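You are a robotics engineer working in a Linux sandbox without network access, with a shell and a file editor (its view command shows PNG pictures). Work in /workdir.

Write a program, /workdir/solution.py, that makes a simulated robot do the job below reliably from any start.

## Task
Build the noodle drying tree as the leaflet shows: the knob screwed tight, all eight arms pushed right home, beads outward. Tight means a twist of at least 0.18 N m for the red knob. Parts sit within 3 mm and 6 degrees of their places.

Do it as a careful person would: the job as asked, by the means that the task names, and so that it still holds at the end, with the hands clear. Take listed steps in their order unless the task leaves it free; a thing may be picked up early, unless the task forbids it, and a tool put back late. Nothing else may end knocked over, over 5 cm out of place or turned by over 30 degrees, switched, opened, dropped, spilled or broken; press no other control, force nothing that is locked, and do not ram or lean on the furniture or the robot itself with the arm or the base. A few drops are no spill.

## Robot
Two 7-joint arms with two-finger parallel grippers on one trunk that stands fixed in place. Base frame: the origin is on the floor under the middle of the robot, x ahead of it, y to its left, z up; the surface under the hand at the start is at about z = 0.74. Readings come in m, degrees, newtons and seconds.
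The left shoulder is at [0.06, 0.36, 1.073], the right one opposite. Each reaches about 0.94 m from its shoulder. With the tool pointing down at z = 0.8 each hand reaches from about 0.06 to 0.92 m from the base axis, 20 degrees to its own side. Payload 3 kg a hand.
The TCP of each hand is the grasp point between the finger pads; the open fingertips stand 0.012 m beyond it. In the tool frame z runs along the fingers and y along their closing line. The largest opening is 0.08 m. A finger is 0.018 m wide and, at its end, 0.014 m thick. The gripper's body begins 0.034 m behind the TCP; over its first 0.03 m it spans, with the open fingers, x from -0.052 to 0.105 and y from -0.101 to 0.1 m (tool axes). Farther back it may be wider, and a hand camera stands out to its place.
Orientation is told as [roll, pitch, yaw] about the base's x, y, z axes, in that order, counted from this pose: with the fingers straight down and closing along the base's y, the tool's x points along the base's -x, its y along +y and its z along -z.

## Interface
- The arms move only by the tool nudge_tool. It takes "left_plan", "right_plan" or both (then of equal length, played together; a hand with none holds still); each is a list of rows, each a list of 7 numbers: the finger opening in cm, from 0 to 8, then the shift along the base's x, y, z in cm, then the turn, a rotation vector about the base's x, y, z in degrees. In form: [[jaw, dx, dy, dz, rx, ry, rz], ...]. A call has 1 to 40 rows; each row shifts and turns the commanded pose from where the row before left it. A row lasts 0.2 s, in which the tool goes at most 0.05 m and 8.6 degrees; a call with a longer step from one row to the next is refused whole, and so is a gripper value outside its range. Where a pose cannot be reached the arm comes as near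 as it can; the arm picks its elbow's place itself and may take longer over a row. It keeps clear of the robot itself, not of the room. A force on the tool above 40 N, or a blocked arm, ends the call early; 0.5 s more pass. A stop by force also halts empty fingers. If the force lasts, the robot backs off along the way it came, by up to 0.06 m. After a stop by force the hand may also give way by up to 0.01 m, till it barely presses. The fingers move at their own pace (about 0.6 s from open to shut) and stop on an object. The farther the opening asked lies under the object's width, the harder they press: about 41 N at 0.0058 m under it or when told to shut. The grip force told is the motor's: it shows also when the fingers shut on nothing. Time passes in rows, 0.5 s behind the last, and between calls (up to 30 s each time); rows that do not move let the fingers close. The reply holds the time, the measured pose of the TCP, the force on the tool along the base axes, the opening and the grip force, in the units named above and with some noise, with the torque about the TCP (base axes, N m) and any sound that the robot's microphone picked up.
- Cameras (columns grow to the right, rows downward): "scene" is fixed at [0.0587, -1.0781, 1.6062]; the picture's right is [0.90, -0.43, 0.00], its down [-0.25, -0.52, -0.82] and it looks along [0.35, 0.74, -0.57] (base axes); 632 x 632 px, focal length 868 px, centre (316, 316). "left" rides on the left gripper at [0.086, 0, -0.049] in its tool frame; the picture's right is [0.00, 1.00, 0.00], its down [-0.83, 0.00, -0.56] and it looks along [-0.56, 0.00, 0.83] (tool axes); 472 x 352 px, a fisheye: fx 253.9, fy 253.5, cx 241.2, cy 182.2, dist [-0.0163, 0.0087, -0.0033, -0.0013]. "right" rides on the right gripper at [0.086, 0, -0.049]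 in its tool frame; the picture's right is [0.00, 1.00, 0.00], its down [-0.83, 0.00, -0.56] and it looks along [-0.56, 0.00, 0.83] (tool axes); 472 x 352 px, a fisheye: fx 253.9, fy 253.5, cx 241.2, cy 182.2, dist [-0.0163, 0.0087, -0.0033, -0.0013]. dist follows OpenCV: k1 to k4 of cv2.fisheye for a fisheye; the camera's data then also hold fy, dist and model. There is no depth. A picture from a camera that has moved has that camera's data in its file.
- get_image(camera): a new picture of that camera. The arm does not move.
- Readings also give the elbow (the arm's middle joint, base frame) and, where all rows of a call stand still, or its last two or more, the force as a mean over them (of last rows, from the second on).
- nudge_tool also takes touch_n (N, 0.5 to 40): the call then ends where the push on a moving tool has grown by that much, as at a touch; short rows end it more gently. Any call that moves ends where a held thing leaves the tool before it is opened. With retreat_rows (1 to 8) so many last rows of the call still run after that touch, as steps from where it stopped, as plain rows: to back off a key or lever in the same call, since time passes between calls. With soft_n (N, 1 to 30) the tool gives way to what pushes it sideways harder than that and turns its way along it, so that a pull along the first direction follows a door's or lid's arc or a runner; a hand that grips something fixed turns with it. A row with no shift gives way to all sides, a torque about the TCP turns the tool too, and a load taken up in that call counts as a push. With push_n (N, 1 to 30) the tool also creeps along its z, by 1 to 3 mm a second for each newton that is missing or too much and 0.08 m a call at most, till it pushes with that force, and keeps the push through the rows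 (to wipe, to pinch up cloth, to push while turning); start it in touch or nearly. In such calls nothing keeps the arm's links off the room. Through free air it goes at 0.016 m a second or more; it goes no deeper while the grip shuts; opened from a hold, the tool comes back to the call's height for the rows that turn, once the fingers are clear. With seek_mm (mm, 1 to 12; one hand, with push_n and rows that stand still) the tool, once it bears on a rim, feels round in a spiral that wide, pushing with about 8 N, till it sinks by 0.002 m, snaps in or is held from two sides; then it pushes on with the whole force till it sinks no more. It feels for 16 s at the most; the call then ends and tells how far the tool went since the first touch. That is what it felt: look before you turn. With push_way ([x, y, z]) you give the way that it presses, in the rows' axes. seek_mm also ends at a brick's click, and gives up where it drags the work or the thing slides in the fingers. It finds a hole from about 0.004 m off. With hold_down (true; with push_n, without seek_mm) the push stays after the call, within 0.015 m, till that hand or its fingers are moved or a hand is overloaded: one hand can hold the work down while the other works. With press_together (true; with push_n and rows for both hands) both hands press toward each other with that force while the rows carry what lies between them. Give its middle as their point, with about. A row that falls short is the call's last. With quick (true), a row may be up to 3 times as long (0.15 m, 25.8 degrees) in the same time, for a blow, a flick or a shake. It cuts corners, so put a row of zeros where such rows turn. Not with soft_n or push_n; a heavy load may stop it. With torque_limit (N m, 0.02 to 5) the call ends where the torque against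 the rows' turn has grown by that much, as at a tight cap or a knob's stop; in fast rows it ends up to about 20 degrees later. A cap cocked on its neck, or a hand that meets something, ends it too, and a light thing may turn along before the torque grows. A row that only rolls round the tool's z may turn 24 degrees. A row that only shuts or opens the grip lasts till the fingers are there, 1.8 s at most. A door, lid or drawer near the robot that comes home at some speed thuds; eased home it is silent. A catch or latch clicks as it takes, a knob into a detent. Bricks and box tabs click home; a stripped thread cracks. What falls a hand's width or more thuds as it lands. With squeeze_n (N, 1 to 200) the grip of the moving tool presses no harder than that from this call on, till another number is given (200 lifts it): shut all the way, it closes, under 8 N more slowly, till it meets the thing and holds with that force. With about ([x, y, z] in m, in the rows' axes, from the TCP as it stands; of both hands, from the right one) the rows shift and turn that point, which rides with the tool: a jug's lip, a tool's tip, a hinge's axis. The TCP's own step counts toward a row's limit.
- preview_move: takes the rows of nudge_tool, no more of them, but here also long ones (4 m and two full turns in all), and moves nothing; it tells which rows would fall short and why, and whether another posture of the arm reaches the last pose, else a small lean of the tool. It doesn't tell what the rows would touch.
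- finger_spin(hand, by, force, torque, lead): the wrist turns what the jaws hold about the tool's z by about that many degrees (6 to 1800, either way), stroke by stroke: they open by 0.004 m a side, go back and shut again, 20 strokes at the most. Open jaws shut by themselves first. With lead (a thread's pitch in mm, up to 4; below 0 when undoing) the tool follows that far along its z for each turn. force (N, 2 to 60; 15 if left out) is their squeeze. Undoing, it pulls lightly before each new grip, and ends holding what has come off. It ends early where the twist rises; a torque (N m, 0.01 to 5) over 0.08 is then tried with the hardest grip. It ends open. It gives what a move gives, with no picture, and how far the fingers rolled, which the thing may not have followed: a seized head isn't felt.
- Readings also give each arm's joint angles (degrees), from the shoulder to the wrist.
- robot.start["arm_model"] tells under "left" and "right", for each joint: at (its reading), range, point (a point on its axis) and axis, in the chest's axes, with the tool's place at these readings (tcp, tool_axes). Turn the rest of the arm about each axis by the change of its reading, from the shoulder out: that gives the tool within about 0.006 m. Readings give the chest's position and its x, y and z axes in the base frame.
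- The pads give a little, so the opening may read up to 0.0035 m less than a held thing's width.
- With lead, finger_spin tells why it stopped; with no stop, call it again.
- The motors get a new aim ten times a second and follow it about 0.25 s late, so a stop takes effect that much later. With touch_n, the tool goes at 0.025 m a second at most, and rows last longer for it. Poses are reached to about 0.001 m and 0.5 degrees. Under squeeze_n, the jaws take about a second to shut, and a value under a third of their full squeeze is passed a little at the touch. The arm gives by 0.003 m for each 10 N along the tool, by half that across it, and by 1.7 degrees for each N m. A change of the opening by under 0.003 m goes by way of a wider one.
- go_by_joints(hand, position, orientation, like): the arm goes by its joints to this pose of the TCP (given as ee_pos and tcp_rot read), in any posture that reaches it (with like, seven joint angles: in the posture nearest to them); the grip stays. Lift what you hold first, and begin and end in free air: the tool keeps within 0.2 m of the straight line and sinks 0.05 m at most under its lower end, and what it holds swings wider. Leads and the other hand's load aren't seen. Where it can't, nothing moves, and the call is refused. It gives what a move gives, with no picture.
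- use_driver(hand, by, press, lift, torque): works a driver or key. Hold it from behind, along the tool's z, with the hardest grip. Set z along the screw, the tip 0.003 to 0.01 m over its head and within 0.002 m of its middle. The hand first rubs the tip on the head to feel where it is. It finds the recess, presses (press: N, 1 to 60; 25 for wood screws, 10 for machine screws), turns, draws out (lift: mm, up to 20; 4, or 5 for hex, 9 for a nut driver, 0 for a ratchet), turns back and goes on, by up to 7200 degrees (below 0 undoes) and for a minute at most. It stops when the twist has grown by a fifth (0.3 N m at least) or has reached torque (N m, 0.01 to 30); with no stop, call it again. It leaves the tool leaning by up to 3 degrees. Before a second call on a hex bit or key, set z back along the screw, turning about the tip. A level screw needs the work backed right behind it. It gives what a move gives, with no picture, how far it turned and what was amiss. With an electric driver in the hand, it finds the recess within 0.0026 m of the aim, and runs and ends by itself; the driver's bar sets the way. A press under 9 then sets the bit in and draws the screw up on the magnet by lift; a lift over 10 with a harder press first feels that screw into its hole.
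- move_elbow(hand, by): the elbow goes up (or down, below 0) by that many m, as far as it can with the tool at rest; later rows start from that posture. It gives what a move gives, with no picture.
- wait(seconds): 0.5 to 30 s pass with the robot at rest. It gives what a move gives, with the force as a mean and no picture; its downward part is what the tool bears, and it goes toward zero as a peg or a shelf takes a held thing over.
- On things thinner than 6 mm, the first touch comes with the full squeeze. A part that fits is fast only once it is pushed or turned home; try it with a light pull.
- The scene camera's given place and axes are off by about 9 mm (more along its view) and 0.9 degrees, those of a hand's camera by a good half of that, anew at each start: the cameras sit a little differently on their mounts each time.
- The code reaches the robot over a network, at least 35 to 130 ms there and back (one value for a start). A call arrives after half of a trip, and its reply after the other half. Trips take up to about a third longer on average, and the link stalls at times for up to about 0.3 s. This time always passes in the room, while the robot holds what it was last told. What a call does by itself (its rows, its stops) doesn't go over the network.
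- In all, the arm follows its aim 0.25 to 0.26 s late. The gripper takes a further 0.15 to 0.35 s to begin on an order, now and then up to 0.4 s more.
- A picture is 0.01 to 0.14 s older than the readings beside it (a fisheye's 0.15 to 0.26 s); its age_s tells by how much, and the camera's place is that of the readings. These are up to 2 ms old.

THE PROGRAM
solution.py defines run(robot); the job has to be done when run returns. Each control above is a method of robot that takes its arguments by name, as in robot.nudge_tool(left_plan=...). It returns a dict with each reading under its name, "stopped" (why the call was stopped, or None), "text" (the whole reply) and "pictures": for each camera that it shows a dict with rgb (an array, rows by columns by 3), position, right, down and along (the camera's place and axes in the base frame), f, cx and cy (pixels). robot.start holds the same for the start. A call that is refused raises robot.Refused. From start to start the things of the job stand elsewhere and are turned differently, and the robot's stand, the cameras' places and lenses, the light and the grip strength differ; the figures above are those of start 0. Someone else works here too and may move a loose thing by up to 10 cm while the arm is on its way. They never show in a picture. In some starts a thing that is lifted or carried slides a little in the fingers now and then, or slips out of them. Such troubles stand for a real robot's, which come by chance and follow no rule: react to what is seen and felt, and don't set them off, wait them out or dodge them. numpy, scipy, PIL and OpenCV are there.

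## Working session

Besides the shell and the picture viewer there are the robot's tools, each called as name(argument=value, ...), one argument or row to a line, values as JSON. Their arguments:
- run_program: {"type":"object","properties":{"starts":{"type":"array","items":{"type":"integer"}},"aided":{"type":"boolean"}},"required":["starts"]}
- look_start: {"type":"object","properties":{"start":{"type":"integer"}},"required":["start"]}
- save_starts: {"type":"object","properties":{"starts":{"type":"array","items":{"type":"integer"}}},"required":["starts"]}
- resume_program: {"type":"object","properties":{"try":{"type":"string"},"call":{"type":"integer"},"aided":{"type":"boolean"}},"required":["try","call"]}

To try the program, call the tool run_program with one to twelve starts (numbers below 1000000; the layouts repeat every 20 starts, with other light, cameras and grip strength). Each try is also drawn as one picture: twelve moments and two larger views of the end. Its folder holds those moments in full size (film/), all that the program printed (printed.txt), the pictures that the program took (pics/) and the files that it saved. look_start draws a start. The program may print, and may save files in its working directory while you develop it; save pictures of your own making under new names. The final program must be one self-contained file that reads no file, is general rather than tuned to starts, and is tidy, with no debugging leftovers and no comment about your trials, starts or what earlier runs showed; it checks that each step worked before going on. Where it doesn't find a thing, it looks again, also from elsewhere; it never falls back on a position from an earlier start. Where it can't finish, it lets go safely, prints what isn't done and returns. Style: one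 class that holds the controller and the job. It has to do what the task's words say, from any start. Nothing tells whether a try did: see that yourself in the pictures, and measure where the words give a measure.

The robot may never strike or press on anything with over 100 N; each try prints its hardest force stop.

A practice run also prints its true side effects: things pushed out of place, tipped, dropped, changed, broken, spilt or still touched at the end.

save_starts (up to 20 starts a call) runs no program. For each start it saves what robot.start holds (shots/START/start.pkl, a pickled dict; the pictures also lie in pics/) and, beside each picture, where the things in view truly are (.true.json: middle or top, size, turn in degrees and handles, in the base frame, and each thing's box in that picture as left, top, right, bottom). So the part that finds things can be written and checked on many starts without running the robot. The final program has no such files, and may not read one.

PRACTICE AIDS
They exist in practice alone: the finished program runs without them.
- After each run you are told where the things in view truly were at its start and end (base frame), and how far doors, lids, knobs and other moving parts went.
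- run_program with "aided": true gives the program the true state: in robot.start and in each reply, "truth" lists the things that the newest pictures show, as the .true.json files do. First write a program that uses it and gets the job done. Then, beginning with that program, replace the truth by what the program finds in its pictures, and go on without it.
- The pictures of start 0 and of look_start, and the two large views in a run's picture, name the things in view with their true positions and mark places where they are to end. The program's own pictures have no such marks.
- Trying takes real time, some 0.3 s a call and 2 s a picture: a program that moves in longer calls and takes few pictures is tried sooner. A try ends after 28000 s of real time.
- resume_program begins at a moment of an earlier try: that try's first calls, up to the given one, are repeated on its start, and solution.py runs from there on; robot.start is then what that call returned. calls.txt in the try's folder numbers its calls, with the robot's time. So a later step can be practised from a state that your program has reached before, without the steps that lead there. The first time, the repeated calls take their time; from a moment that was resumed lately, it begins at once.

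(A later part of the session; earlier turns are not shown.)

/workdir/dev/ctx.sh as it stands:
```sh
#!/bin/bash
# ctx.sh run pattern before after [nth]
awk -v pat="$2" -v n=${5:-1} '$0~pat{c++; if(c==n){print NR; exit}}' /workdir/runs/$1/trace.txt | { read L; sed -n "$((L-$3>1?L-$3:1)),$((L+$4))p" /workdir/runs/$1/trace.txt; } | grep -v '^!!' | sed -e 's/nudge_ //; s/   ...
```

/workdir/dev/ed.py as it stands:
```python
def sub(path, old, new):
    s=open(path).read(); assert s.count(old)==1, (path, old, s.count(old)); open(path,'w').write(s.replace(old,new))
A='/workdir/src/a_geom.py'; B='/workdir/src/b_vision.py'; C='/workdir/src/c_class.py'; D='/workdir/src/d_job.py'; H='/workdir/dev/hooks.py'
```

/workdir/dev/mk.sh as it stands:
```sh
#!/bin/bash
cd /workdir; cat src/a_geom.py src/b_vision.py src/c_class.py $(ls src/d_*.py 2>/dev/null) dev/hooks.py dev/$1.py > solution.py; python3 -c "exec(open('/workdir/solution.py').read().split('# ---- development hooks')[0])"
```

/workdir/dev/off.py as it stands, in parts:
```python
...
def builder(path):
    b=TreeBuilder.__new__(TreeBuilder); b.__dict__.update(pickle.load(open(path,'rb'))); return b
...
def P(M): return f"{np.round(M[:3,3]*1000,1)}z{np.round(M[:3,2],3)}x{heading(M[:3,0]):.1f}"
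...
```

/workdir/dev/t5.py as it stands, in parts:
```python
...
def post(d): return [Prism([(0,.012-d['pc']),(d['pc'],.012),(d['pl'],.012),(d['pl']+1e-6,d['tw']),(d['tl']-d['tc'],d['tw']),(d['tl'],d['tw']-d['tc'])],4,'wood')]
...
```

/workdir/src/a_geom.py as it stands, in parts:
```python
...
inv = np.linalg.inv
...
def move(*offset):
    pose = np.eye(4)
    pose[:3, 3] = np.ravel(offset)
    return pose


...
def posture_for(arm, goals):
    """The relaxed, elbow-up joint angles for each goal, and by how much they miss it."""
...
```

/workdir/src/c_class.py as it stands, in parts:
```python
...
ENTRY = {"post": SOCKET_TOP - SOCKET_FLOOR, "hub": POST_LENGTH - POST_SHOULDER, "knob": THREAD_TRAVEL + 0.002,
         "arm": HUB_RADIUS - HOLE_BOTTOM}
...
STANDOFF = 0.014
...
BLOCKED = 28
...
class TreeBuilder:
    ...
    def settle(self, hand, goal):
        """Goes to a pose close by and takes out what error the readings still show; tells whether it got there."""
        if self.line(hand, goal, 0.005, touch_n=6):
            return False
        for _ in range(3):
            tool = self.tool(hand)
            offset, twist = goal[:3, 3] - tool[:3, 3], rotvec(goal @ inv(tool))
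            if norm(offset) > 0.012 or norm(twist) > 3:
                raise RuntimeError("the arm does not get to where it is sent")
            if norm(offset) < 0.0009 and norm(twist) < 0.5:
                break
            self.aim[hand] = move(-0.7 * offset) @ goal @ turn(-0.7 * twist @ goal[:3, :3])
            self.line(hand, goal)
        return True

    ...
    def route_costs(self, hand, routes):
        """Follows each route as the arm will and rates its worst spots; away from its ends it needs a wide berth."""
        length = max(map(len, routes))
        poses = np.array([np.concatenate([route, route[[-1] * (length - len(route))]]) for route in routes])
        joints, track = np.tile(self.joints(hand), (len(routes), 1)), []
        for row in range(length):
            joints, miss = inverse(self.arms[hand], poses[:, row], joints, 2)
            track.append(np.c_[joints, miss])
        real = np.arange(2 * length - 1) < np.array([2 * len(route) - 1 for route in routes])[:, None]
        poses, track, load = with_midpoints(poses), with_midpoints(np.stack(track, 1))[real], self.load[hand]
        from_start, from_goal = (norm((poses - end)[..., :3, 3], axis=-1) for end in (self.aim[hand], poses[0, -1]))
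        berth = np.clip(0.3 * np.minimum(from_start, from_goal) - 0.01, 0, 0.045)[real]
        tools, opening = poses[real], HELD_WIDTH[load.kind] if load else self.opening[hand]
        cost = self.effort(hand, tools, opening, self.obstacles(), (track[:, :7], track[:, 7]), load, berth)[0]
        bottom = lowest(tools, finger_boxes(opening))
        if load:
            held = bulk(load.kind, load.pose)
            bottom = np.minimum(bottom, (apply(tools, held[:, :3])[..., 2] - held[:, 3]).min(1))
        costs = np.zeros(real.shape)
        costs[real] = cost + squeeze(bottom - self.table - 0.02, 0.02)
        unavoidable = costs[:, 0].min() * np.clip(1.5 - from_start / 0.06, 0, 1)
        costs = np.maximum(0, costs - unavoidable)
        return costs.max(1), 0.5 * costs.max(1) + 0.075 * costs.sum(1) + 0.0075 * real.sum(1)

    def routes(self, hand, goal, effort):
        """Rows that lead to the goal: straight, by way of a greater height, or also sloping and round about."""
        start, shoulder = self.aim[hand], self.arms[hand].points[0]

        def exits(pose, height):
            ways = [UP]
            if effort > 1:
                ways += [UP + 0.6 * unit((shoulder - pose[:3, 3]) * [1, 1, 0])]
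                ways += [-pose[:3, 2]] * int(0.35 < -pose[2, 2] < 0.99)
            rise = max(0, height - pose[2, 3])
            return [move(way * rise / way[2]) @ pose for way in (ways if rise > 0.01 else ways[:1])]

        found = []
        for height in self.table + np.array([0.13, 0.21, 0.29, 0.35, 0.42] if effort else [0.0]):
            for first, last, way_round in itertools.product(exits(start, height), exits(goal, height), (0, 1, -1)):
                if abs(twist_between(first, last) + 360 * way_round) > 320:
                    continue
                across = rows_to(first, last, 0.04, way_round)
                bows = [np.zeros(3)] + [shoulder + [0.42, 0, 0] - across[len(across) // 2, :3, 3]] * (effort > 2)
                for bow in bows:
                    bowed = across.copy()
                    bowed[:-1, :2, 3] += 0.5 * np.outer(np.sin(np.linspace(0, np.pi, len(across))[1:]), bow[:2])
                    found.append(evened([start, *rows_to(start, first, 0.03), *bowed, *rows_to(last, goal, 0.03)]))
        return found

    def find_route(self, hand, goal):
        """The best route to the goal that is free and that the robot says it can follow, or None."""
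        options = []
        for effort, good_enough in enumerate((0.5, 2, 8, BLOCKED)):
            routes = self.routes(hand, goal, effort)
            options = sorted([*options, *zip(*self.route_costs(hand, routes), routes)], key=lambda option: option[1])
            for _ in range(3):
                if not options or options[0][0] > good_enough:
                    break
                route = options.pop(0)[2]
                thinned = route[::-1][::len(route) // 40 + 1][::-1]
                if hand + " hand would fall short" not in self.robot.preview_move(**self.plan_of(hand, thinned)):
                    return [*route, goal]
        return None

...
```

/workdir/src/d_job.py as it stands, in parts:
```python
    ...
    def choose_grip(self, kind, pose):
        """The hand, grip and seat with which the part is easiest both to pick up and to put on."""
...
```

View /workdir/runs/046_start66/film.png

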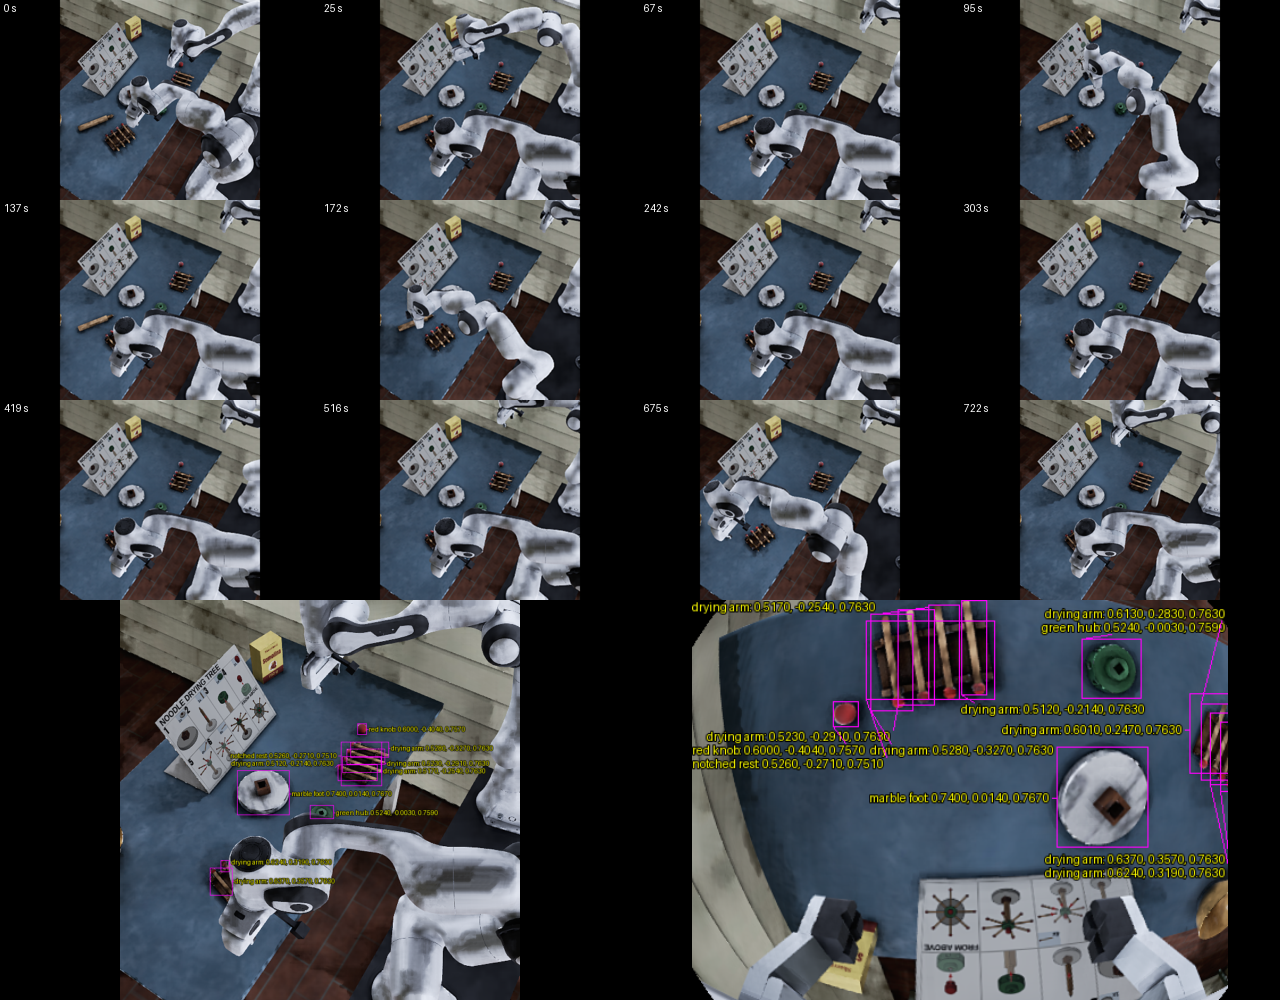

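```bash
cd /workdir && cat > /tmp/a.py <<'E'
exec(open('/workdir/dev/off.py').read())
run='/workdir/runs/046_start66'
st=[s for s in sorted(glob.glob(run+'/step*.pkl')) if int(s[-8:-4])<130][-1]
b=builder(st); b.state=pickle.load(open(st+'.state','rb'))
pose=b.loose['post'][0]; hand,grip,seat=b.choose_grip('post',pose); print(hand,P(grip),P(pose@grip))
b.aim[hand]=move(0,0,.04)@pose@grip; b.state[hand+'_joint angles']=[21,57,-19,76,7,44,64]; b.loose['post']=[]
b.load[hand]=SimpleNamespace(kind='post',pose=inv(grip))
goal=move(0,0,.03)@b.post@seat@move(0,0,ENTRY['post']+STANDOFF)@grip; print(P(goal),posture_for(b.arms[hand],goal[None]))
R=b.routes(hand,goal,3); w,c=b.route_costs(hand,R)
for i in np.argsort(c)[:14]: print(round(w[i],1),round(c[i],2),len(R[i]),R[i][:,2,3].max().round(2),R[i][:,0,3].min().round(2))
E
python3 /tmp/a.py; grep -h "held thing left" runs/0[2-4]*/trace.txt | sed 's/nudge_ //; s/  */ /g; s/F\[[^]]*\]//; s/q\[[^]]*\]//' | cut -c1-140 | tail -22
```

```text
left [ -3.9  -0.  110.8]z[ 0.98  0.   -0.21]x-0.0 [811.9 295.3 755.8]z[ 0.11  0.18 -0.98]x-122.1
[737.7  11.2 949.7]z[ 0.61  0.77 -0.21]x51.5 (array([[ 46.8 ,  56.39,  -7.67,  67.14, -72.33,  83.45, -57.55]]), array([0.]))
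0.0 0.49 33 0.95 0.63
0.0 0.49 33 0.95 0.63
0.0 0.5 33 0.95 0.62
0.0 0.57 38 0.95 0.6
0.0 0.57 38 0.95 0.62
0.0 0.57 38 0.95 0.63
0.0 0.63 42 1.03 0.62
0.0 0.63 42 1.03 0.63
0.0 0.64 43 1.03 0.61
0.0 0.64 43 1.03 0.61
0.0 0.65 44 1.03 0.59
0.0 0.67 45 1.03 0.58
0.0 0.7 47 1.09 0.62
0.0 0.71 46 1.09 0.63
 #172 t256 r n13 p[430. 108.7 944.3]  w0.0001  row 8 (right hand): the held thing left the tool 
 #172 t228 r n7 p[ 672.4 -220.7 819. ]  w0.0  row 7 (right hand): the held thing left the tool 
 #251 t341 r n7 p[ 800.1 -420.7 803.8]  w0.0  row 7 (right hand): the held thing left the tool 
 #172 t253 l n20 p[534. -2.9 955.1]  w0.0  row 8 (left hand): the held thing left the tool {'heard': 'thud'}
 #219 t312 r n21 p[ 566.2 2.2 1036.5]  w0.0  row 12 (right hand): the held thing left the tool {'heard': 'thud'}
 #649 t972 r n26 p[ 706.4 -325.7 952.6]  w0.0  row 8 (right hand): the held thing left the tool {'heard': 'thud'}
 #188 t298 l n20 p[569.3 -0. 978.6]  w0.0001  row 10 (left hand): the held thing left the tool {'heard': 'thud'}
 #212 t295 r n15 p[ 515.4 39.4 1040.7]  w0.0  row 14 (right hand): the held thing left the tool {'heard': 'thud'}
 #140 t191 l n40 p[ 610.4 187.2 1161.2]  w0.0001  row 32 (left hand): the held thing left the tool {'heard': 'thud, thud'}
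```

```bash
cd /workdir && cat > /tmp/e.py <<'E'
import sys; sys.path.insert(0,'/workdir/dev')
from ed import *
sub(C,'''        """Follows each route as the arm will and rates its worst spots; away from its ends it needs a wide berth."""
''','''        """Follows each route as the arm will; returns the cost of its worst spot and of the whole. Away from its
        ends a route needs a wide berth, and a load is best carried low, so that it cannot fall far."""
''')
sub(C,'''        return costs.max(1), 0.5 * costs.max(1) + 0.075 * costs.sum(1) + 0.0075 * real.sum(1)
''','''        lofty = 4 * (poses[..., 2, 3].max(1) - self.table) * bool(load)
        return costs.max(1), 0.5 * costs.max(1) + 0.075 * costs.sum(1) + 0.0075 * real.sum(1) + lofty
''')
sub(C,'3]] * (effort > 2)','3]] * (effort > 1)')
sub(C,'''enumerate((0.5, 2, 8, BLOCKED)):
            routes = self.routes(hand, goal, effort)
''','''enumerate((0.5, 2, BLOCKED)):
            routes = self.routes(hand, goal, effort)
''')
sub(C,'''            for _ in range(3):
                if not options or options[0][0] > good_enough:''','''            for _ in range(3 * max(1, effort)):
                if not options or options[0][0] > good_enough:''')
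E
python3 /tmp/e.py; W=150 dev/ctx.sh 046_start72 SETBACK 11 0 1; echo; W=130 dev/ctx.sh 046_start64 SETBACK 75 0 1 | grep -v "^route\|^shortfall" | sed 's/ r n/ n/; s/ w0.009[0-9]*//; s/TH .*//' | head -24
```

```text
 #171 picture 34 right 
refine hub sup 0.93 sh[0.91 1. nan] sc 0.25 d[-0.73 0.33 -0.06 -0.01 -0. 0.01] [ 646.5 -169.8 739.6]z[ 0. -0. 1.]x42.3 
 #172 t244 r n8 p[ 648.9 -172.2 805.9] F[-0.1, 0.8, -0.2] w0.0601 {'tn': 6} 
 #173 t245 r n2 p[ 647.4 -170.6 807. ] F[0.9, 0.3, 0.3] w0.0601 
 #174 t246 r n2 p[ 647.1 -170.3 806.7] F[0.1, 0.6, -0.1] w0.0601 
 #175 t247 r n2 p[ 646.3 -170. 808.5] F[0.2, 0.1, 0.2] w0.0601 
 #176 t250 r n9 p[ 646.6 -170.4 780.1] F[1.1, 0.1, 0.0] w0.0601 {'tn': 3} 
 #177 t252 r n4 p[ 646.6 -170.4 780.1] F[-0.5, 0.4, 0.2] w0.0001 
 #178 t254 r n4 p[ 646.6 -170.5 780.1] F[0.4, 0.2, 0.7] w0.0598 
 #179 t256 r n7 p[ 645.8 -170. 830.5] F[0.4, -0.3, 0.9] w0.0598 
SETBACK RuntimeError('the fingers did not close on the hub') ['fit_upright', 'carry_on', 'fetch', 'grasp']

 #443 t890 n12 p[ 269.5 -257.3 976.2] F[-1.1, -2.5, -0.3] w0.0086 {'push_n': 3.5, 'push_way': [0.49676881602689915, 0.8677896030
 #444 t891 n6 p[ 262.2 -269.6 976.6] F[-0.5, -0.5, 0.1] w0.0086 
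 #445 t892 n3 p[ 262.3 -269.6 968.6] F[-0.4, 0.3, -0.8] w0.0086 {'tn': 6} 
 #446 t895 n40 p[ 268. -259. 967.3] F[-1.1, -0.7, -0.1] w0.0086 {'tn': 3} row 12: touch 
 #447 t898 n12 p[ 268.6 -257.5 967.5] F[-3.0, -2.1, 1.2] w0.0086 {'push_n': 3.5, 'push_way': [0.49676881602689915, 0.86778960304
 #448 t901 n12 p[ 268.7 -257.3 967.3] F[-2.3, -2.1, 1.5] w0.0086 {'push_n': 3.5, 'push_way': [0.49676881602689915, 0.86778960304
 #449 t903 n6 p[ 262. -268.1 967.7] F[0.1, -0.3, 0.1] w0.0086 
 #450 t904 n3 p[ 265.9 -271. 971.1] F[0.2, 0.0, -0.1] w0.0086 {'tn': 6} 
 #451 t905 n2 p[ 266.8 -271.5 971.1] F[1.0, 0.8, -0.3] w0.0086 
 #452 t908 n40 p[ 271. -263. 971.6] F[-0.3, -1.4, 0.6] w0.0086 {'tn': 3} row 10: touch 
 #453 t911 n12 p[ 272.5 -260.9 972. ] F[-0.5, -1.5, 1.2] w0.0086 {'push_n': 3.5, 'push_way': [0.49676881602689915, 0.86778960304
 #454 t914 n12 p[ 272.7 -260.7 971.8] F[-1.1, -3.5, 0.4] w0.0086 {'push_n': 3.5, 'push_way': [0.49676881602689915, 0.86778960304
 #455 t915 n6 p[ 266.3 -270.8 971.1] F[0.5, -0.7, 0.3] w0.0086 
 #456 t916 n3 p[ 259. -267.4 970.5] F[-0.2, 0.1, 0.2] w0.0086 {'tn': 6} 
 #457 t917 n2 p[ 258.9 -267.6 971.4] F[-0.2, 0.0, -0.3] w0.0086 
 #458 t920 n40 p[ 264.5 -259. 972. ] F[0.0, -1.7, -0.2] w0.0086 {'tn': 3} row 9: touch 
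 #459 t923 n12 p[ 266.1 -255.7 972. ] F[-0.3, -1.5, -0.1] w0.0086 {'push_n': 3.5, 'push_way': [0.49676881602689915, 0.8677896030
 #460 t926 n12 p[ 266.6 -255.4 971.9] F[-1.8, -2.5, 0.7] w0.0086 {'push_n': 3.5, 'push_way': [0.49676881602689915, 0.86778960304
 #461 t928 n6 p[ 260.1 -267.2 972.6] F[0.0, 0.7, -0.5] w0.0086 
 #462 t929 n3 p[ 264.9 -270.1 974.7] F[-0.1, -0.7, -0.1] w0.0086 {'tn': 6} 
 #463 t930 n2 p[ 264.7 -270.2 973.8] F[0.1, 0.6, -0.3] w0.0086 
 #464 t931 n2 p[ 264.1 -270.6 973.9] F[0.5, -0.1, 0.4] w0.0086 
 #465 t934 n40 p[ 270.1 -261.4 974.7] F[-0.5, -0.4, 0.7] w0.0086 {'tn': 3} row 11: touch 
 #466 t936 n12 p[ 271.9 -258.8 975.6] F[0.8, -2.6, 1.2] w0.0086 {'push_n': 3.5, 'push_way': [0.49676881602689915, 0.867789603047
```

```bash
cd /workdir && grep -E "picture 3[5-9]|^refine hub" runs/046_start72/trace.txt | tail -3 | cut -c1-150; L=$(grep -n SETBACK runs/046_start64/trace.txt | head -1 | cut -d: -f1); P=$(head -$L runs/046_start64/trace.txt | grep -n ^plan_arm | tail -1 | cut -d: -f1); sed -n "$P,$((P+36))p" runs/046_start64/trace.txt | grep -v "^route" | sed 's/nudge_ //; s/  */ /g; s/q\[[^]]*\]//; s/([0-9.]*s)//; s/.push_way.*//' | cut -c1-185; sed -n "$L,\$p" runs/046_start64/trace.txt | grep -E "^(plan_arm|review|measure_load)" | head -5 | cut -c1-150
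```

```text
  #204 picture 39 right 
refine hub sup 0.96 sh[0.95 1.    nan] sc 0.28 d[-0.02  0.03 -0.01 -0.01  0.    0.23] [ 698.7 -169.1  739.7]z[0. 0. 1.]x42.3 (0.0s)
refine hub sup 0.93 sh[0.91 1.    nan] sc 0.19 d[ 1.04  0.11 -0.02 -0.    0.   -0.03] [ 699.7 -169.   739.6]z[0. 0. 1.]x42.3 (0.0s)
plan_arm right hole 5 rod 0 grip [-3.5 1.6 87. ]z[ 0.88 -0.41 0.24]x155.0 roll 13 cost 5.0 
 #411 t837 r n36 p[370.6 152. 827.1] F[0.1, -0.1, 0.3] w0.0221  
 #412 t838 move_e r n0 p[370.3 152.2 827.4] F[0.1, 0.3, 0.6] w0.0221  {'by': 0.022101832050096082} 
 #415 picture 69 right drying arm in tool [-31.13 -13.64 56.87] tilt 90 TRUE hub [ 324. -157.] 105.0 4:0.5/2 1:-0.5/3 2:-1.0/4 0:-0.3/2 3:-0.5/3
refine arm sup 0.84 sh[0.85 0.8 ] sc 0.37 d[-0.4 0.16 -0.03 0. -0.01 0.11] [285.9 135. 762.3]z[0.98 0.2 0. ]x101.3 
 #416 t843 r n8 p[369.7 152.2 795.8] F[0.8, 0.3, -0.2] w0.0221  {'touch_n': 6} 
 #417 t844 r n2 p[371.2 152.7 795.7] F[-0.3, 0.7, -1.1] w0.0221  
 #418 t846 r n9 p[370.2 152.9 768.1] F[0.0, 0.4, -0.6] w0.0221  {'touch_n': 3} 
 #419 t848 r n4 p[370.2 153. 768.5] F[0.5, 0.3, 0.5] w0.0085  
 #420 t850 r n7 p[370.6 153.2 807.7] F[0.0, 0.1, -0.5] w0.0085  
 #422 t854 r n15 p[ 310.9 -54.9 1089. ] F[0.4, 0.1, 0.0] w0.0085  
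 #424 picture 70 right drying arm in tool [-14.36 0.23 4.67] tilt 96 TRUE hub [ 324. -157.] 105.0 4:0.5/2 1:-0.5/3 2:-1.0/4 0:-0.3/2 3:-0.5/3
see_fitted hub True sup 0.58 sh[0.58] sc 0.71 d[-0. 0. -0. 0.01 -0.08 -0. ] hub [ 324. -158.3 949.6]z[-0.01 0.02 1. ]x15.2 
 #426 t859 r n19 p[ 255.3 -280.4 1043.2] F[0.2, -0.9, 0.5] w0.0086  
 #428 picture 71 right drying arm in tool [-14.91 0.59 5.74] tilt 85 TRUE hub [ 324. -157.] 105.0 4:0.5/2 1:-0.5/3 2:-1.0/4 0:-0.3/2 3:-0.5/3
measure_load arm n1 first sup 0.72 sh[0.9 0.6] sc 0.51 change [ 3.44 -0.05 0.76][ 0. 0.01 -0.01]
 #429 t863 r n9 p[ 257.8 -277.2 1009.3] F[-0.4, -0.3, 0.8] w0.0086  {'touch_n': 5} 
 #431 picture 72 right drying arm in tool [-15.05 0.11 5.6 ] tilt 85 TRUE hub [ 324. -157.] 105.0 4:0.5/2 1:-0.5/3 2:-1.0/4 0:-0.3/2 3:-0.5/3
measure_load arm n1 first sup 0.71 sh[0.9 0.58] sc 0.39 change [ 0.13 -0.03 -0.21][-0.01 0.01 0.03]
 #432 t866 r n10 p[ 258.2 -277.2 968.4] F[-0.4, -0.4, -1.1] w0.0086  {'touch_n': 5} 
 #433 t868 r n3 p[ 261.4 -271.6 969.7] F[-0.6, 0.1, -0.4] w0.0086  {'touch_n': 6} 
 #434 t868 r n2 p[ 262.2 -269.2 970.8] F[-0.8, 0.3, 0.3] w0.0086  
 #435 t869 r n2 p[ 262.1 -269.5 972. ] F[0.2, -0.6, -0.1] w0.0086  
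shortfall 31.0 
 #436 t872 r n40 p[ 267.3 -259.7 972.3] F[0.4, -2.0, 0.0] w0.0086  {'touch_n': 3} row 11 (right hand): touch 
shortfall 19.9 
 #437 t875 r n12 p[ 268.6 -257.5 972.8] F[-1.2, -3.2, 0.1] w0.0086  {'push_n': 3.5, 
shortfall 17.4 
 #438 t878 r n12 p[ 268.9 -257.3 972.8] F[-0.2, -2.7, 0.6] w0.0086  {'push_n': 3.5, 
shortfall 17.1 
shortfall 17.1 
 #439 t880 r n6 p[ 262.2 -269.2 972.6] F[0.0, 0.7, -0.4] w0.0086  
 #440 t881 r n2 p[ 262.7 -268.8 976.5] F[0.1, 0.0, -0.4] w0.0086  {'touch_n': 6} 
shortfall 30.4 
 #441 t884 r n40 p[ 268.3 -260. 976.4] F[-0.3, -0.2, -0.3] w0.0086  {'touch_n': 3} row 10 (right hand): touch 
shortfall 20.0 
 #442 t886 r n12 p[ 269.4 -257.8 976.2] F[-0.9, -2.1, -0.8] w0.0086  {'push_n': 3.5, 
review ['post', 'hub', 'knob'] True {0, 1, 2, 3, 4} proud [] askew [0, 3] (2.2s)
plan_arm right hole 5 rod 1 grip [-3.1  2.6 80. ]z[ 0.77 -0.64 -0.  ]x-59.6 roll 40 cost 5.1 (0.6s)
measure_load arm n1 first sup 0.65 sh[0.84 0.49] sc 0.53 change [-0.09 -0.11 -0.58][0.   0.04 0.06]
measure_load arm n1 first sup 0.62 sh[0.86 0.42] sc 0.48 change [ 0.51  0.03 -0.53][-0.    0.01  0.05]
review ['post', 'hub', 'knob'] True {0, 1, 2, 3, 4, 5} proud [] askew [0, 3] (2.1s)
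```

```bash
cd /workdir && cat > dev/ft.py <<'E'
import sys,glob,pickle
run='/workdir/runs/'+sys.argv[1]; last=None
for f in sorted(glob.glob(run+'/v*.pkl')):
    T=pickle.load(open(f,'rb'))['truth'] or []
    now=[(tuple(t['centre'][:2]),t['yaw']) for t in T if t['name']=='marble foot']
    if now and now!=last: print(f[-8:],now); last=now
E
python3 dev/ft.py 046_start61; for s in 60 61; do echo == $s; awk '/DONE arm 8/{f=1} f' runs/046_start$s/trace.txt | grep -E "^(offset_in|review|reach_for|SETBACK)" | awk '/^offset/{gsub(/[\[\]]/," "); printf "%s:%s/%s ", $2,$4,$5; next} /^review/{sub(/.*proud/,"proud"); print; next} {print $1,$2,$3}' | cut -c1-200; done; grep -E "finger|torque_limit|^screw" runs/046_start61/trace.txt | sed 's/  */ /g; s/q\[[^]]*\]//' | cut -c1-250
```

```text
v001.pkl [((0.467, -0.067), 23.0)]
v062.pkl [((0.467, -0.068), 23.0)]
v064.pkl [((0.468, -0.068), 22.0)]
v074.pkl [((0.467, -0.068), 22.0)]
v075.pkl [((0.467, -0.069), 21.0)]
v086.pkl [((0.467, -0.068), 21.0)]
== 60
0:0.09/-0.55 1:1.02/-0.02 2:-0.41/-0.62 3:1.33/0.17 4:0.32/0.82 5:1.07/0.3 6:1.34/-0.12 7:0.63/-0.56 proud [] askew [1, 3, 5, 6] (2.2s)
reach_for_arm 6 left
reach_for_arm 5 left
reach_for_arm 3 right
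reach_for_arm 1 left
0:0.14/-0.7 1:0.63/-0.35 2:-0.42/-0.87 3:0.18/-1.04 4:0.97/-0.2 5:1.59/2.28 6:1.17/-0.07 7:1.07/-0.1 proud [5] askew [7] (2.3s)
reach_for_arm 5 left
0:0.22/0.98 1:0.5/-0.04 2:-1.07/-0.55 3:-0.31/-0.62 4:0.04/-0.51 5:1.08/-0.71 6:1.33/-0.21 7:1.19/-0.34 proud [] askew [2, 7] (2.2s)
reach_for_arm 7 right
reach_for_arm 2 right
0:0.19/-0.01 1:0.58/0.15 2:0.24/-0.78 3:-0.04/-1.18 4:0.34/-0.72 5:1.11/-0.8 6:1.27/-0.64 7:0.14/-0.28 proud [] askew [] (2.3s)
== 61
0:-0.83/-1.48 1:1.48/-0.51 2:-0.8/1.3 3:0.84/-0.19 4:0.29/-1.55 5:-1.54/0.54 6:-1.79/0.1 7:-1.39/-0.16 proud [] askew [1, 5, 6, 7] (2.2s)
reach_for_arm 7 right
reach_for_arm 6 right
reach_for_arm 5 left
reach_for_arm 1 right
0:-0.51/0.51 1:0.89/-1.12 2:-0.88/-0.57 3:0.58/-0.6 4:-0.22/0.62 5:-1.27/-0.15 6:-0.91/-0.15 7:-0.59/-0.05 proud [] askew [] (2.3s)
 #227 t367 finger l n0 p[ 467.4 -67.3 1011.3] F[0.6, 0.7, -0.6] w0.0482  {'by': 720, 'force': 20, 'torque': 0.20800000000000002, 'lead': 1.0} {'fingers rolled': 720.0, 'strokes': 5}
 #229 t422 finger l n0 p[ 466.1 -66.1 1010.8] F[-0.7, 0.3, -0.6] w0.0483  {'by': 720, 'force': 20, 'torque': 0.20800000000000002, 'lead': 1.0} {'fingers rolled': 720.0, 'strokes': 6}
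 #231 t476 finger l n0 p[ 467.4 -66.8 1008.7] F[0.4, -0.5, 0.5] w0.0483  {'by': 720, 'force': 20, 'torque': 0.20800000000000002, 'lead': 1.0} {'fingers rolled': 720.0, 'strokes': 6}
 #233 t490 finger l n0 p[ 467.8 -67.9 1009.1] F[0.3, 0.0, 1.7] w0.0483  {'by': 720, 'force': 20, 'torque': 0.20800000000000002, 'lead': 1.0} the twist at the wrist rose to the torque asked for {'fingers rolled': 12.0, 'strokes': 2}
 #236 t496 nudge_ l n40 p[ 468.5 -67.3 1008.9] F[0.1, -0.7, 0.5] w0.031  {'torque_limit': 0.26} row 8 (left hand): the torque grew by the amount asked 
screw_down True [0.06, 0.0, 0.07] (0.1s)
```

```bash
cd /workdir && cat > dev/lat.py <<'E'
import sys,glob,pickle,re,numpy as np
np.set_printoptions(linewidth=200,suppress=True,precision=1)
def wrap(a,p=360): return (a+p/2)%p-p/2
for run in sorted(sum((glob.glob('/workdir/runs/'+p+'*') for p in sys.argv[1:]),[])):
    vs=sorted(glob.glob(run+'/v*.pkl'))
    if not vs: continue
    T=pickle.load(open(vs[-1],'rb')).get('truth') or []
    hub=[t for t in T if t['name']=='green hub']
    arms=[t for t in T if t['name']=='drying arm' and t['centre'][2]>.95]
    if not hub or len(arms)<8: continue
    hub=hub[0]; d=np.array([t['centre'] for t in arms])-hub['centre']
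    s=np.radians(wrap(np.degrees(np.arctan2(d[:,1],d[:,0]))-hub['yaw'],45))*83
    r=np.hypot(d[:,0],d[:,1])*1000-83
    print(run.split('/')[-1].ljust(12),f"side mean {s.mean():4.1f} max {abs(s).max():.1f} about-mean {abs(s-s.mean()).max():.1f} | out mean {r.mean():4.1f} max {r.max():.1f} | z",set(np.round(d[:,2]*1000+6).astype(int).tolist()))
E
python3 dev/lat.py 045 046; dev/mk.sh r2; awk 'length>120' src/*.py
```

```text
045_start51  side mean -0.6 max 1.3 about-mean 0.6 | out mean  0.2 max 0.7 | z {-2}
045_start52  side mean -0.9 max 1.7 about-mean 1.3 | out mean -0.0 max 0.7 | z {-2}
045_start53  side mean  0.6 max 1.4 about-mean 0.8 | out mean  0.2 max 1.0 | z {-3, -2}
045_start54  side mean -0.9 max 1.9 about-mean 1.1 | out mean  0.2 max 0.7 | z {-2}
045_start55  side mean -1.1 max 2.1 about-mean 1.0 | out mean  0.2 max 1.1 | z {-2}
045_start56  side mean -0.8 max 2.0 about-mean 1.2 | out mean  0.4 max 1.1 | z {-2}
045_start57  side mean  0.6 max 1.4 about-mean 0.9 | out mean  0.4 max 0.6 | z {-2}
045_start58  side mean -0.7 max 2.0 about-mean 1.3 | out mean  0.6 max 1.2 | z {-2}
045_start59  side mean -0.2 max 0.3 about-mean 0.1 | out mean  0.2 max 0.4 | z {-2}
046_start60  side mean  0.9 max 1.7 about-mean 0.8 | out mean  0.3 max 0.9 | z {-2}
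046_start61  side mean  0.4 max 2.2 about-mean 1.8 | out mean  0.3 max 1.2 | z {-2}
046_start62  side mean  0.8 max 1.6 about-mean 1.0 | out mean  0.3 max 0.6 | z {-2}
046_start63  side mean -0.4 max 1.4 about-mean 1.0 | out mean  0.3 max 1.1 | z {-2}
046_start64  side mean -0.0 max 1.2 about-mean 1.2 | out mean  0.4 max 1.2 | z {-2}
046_start65  side mean -0.4 max 1.0 about-mean 0.6 | out mean  0.2 max 0.8 | z {-2}
046_start67  side mean -0.7 max 1.6 about-mean 0.8 | out mean  0.3 max 0.4 | z {-2}
046_start68  side mean  0.2 max 0.9 about-mean 0.9 | out mean  0.3 max 0.7 | z {-2}
046_start72  side mean  0.6 max 1.7 about-mean 1.2 | out mean  0.4 max 0.7 | z {-2}
```

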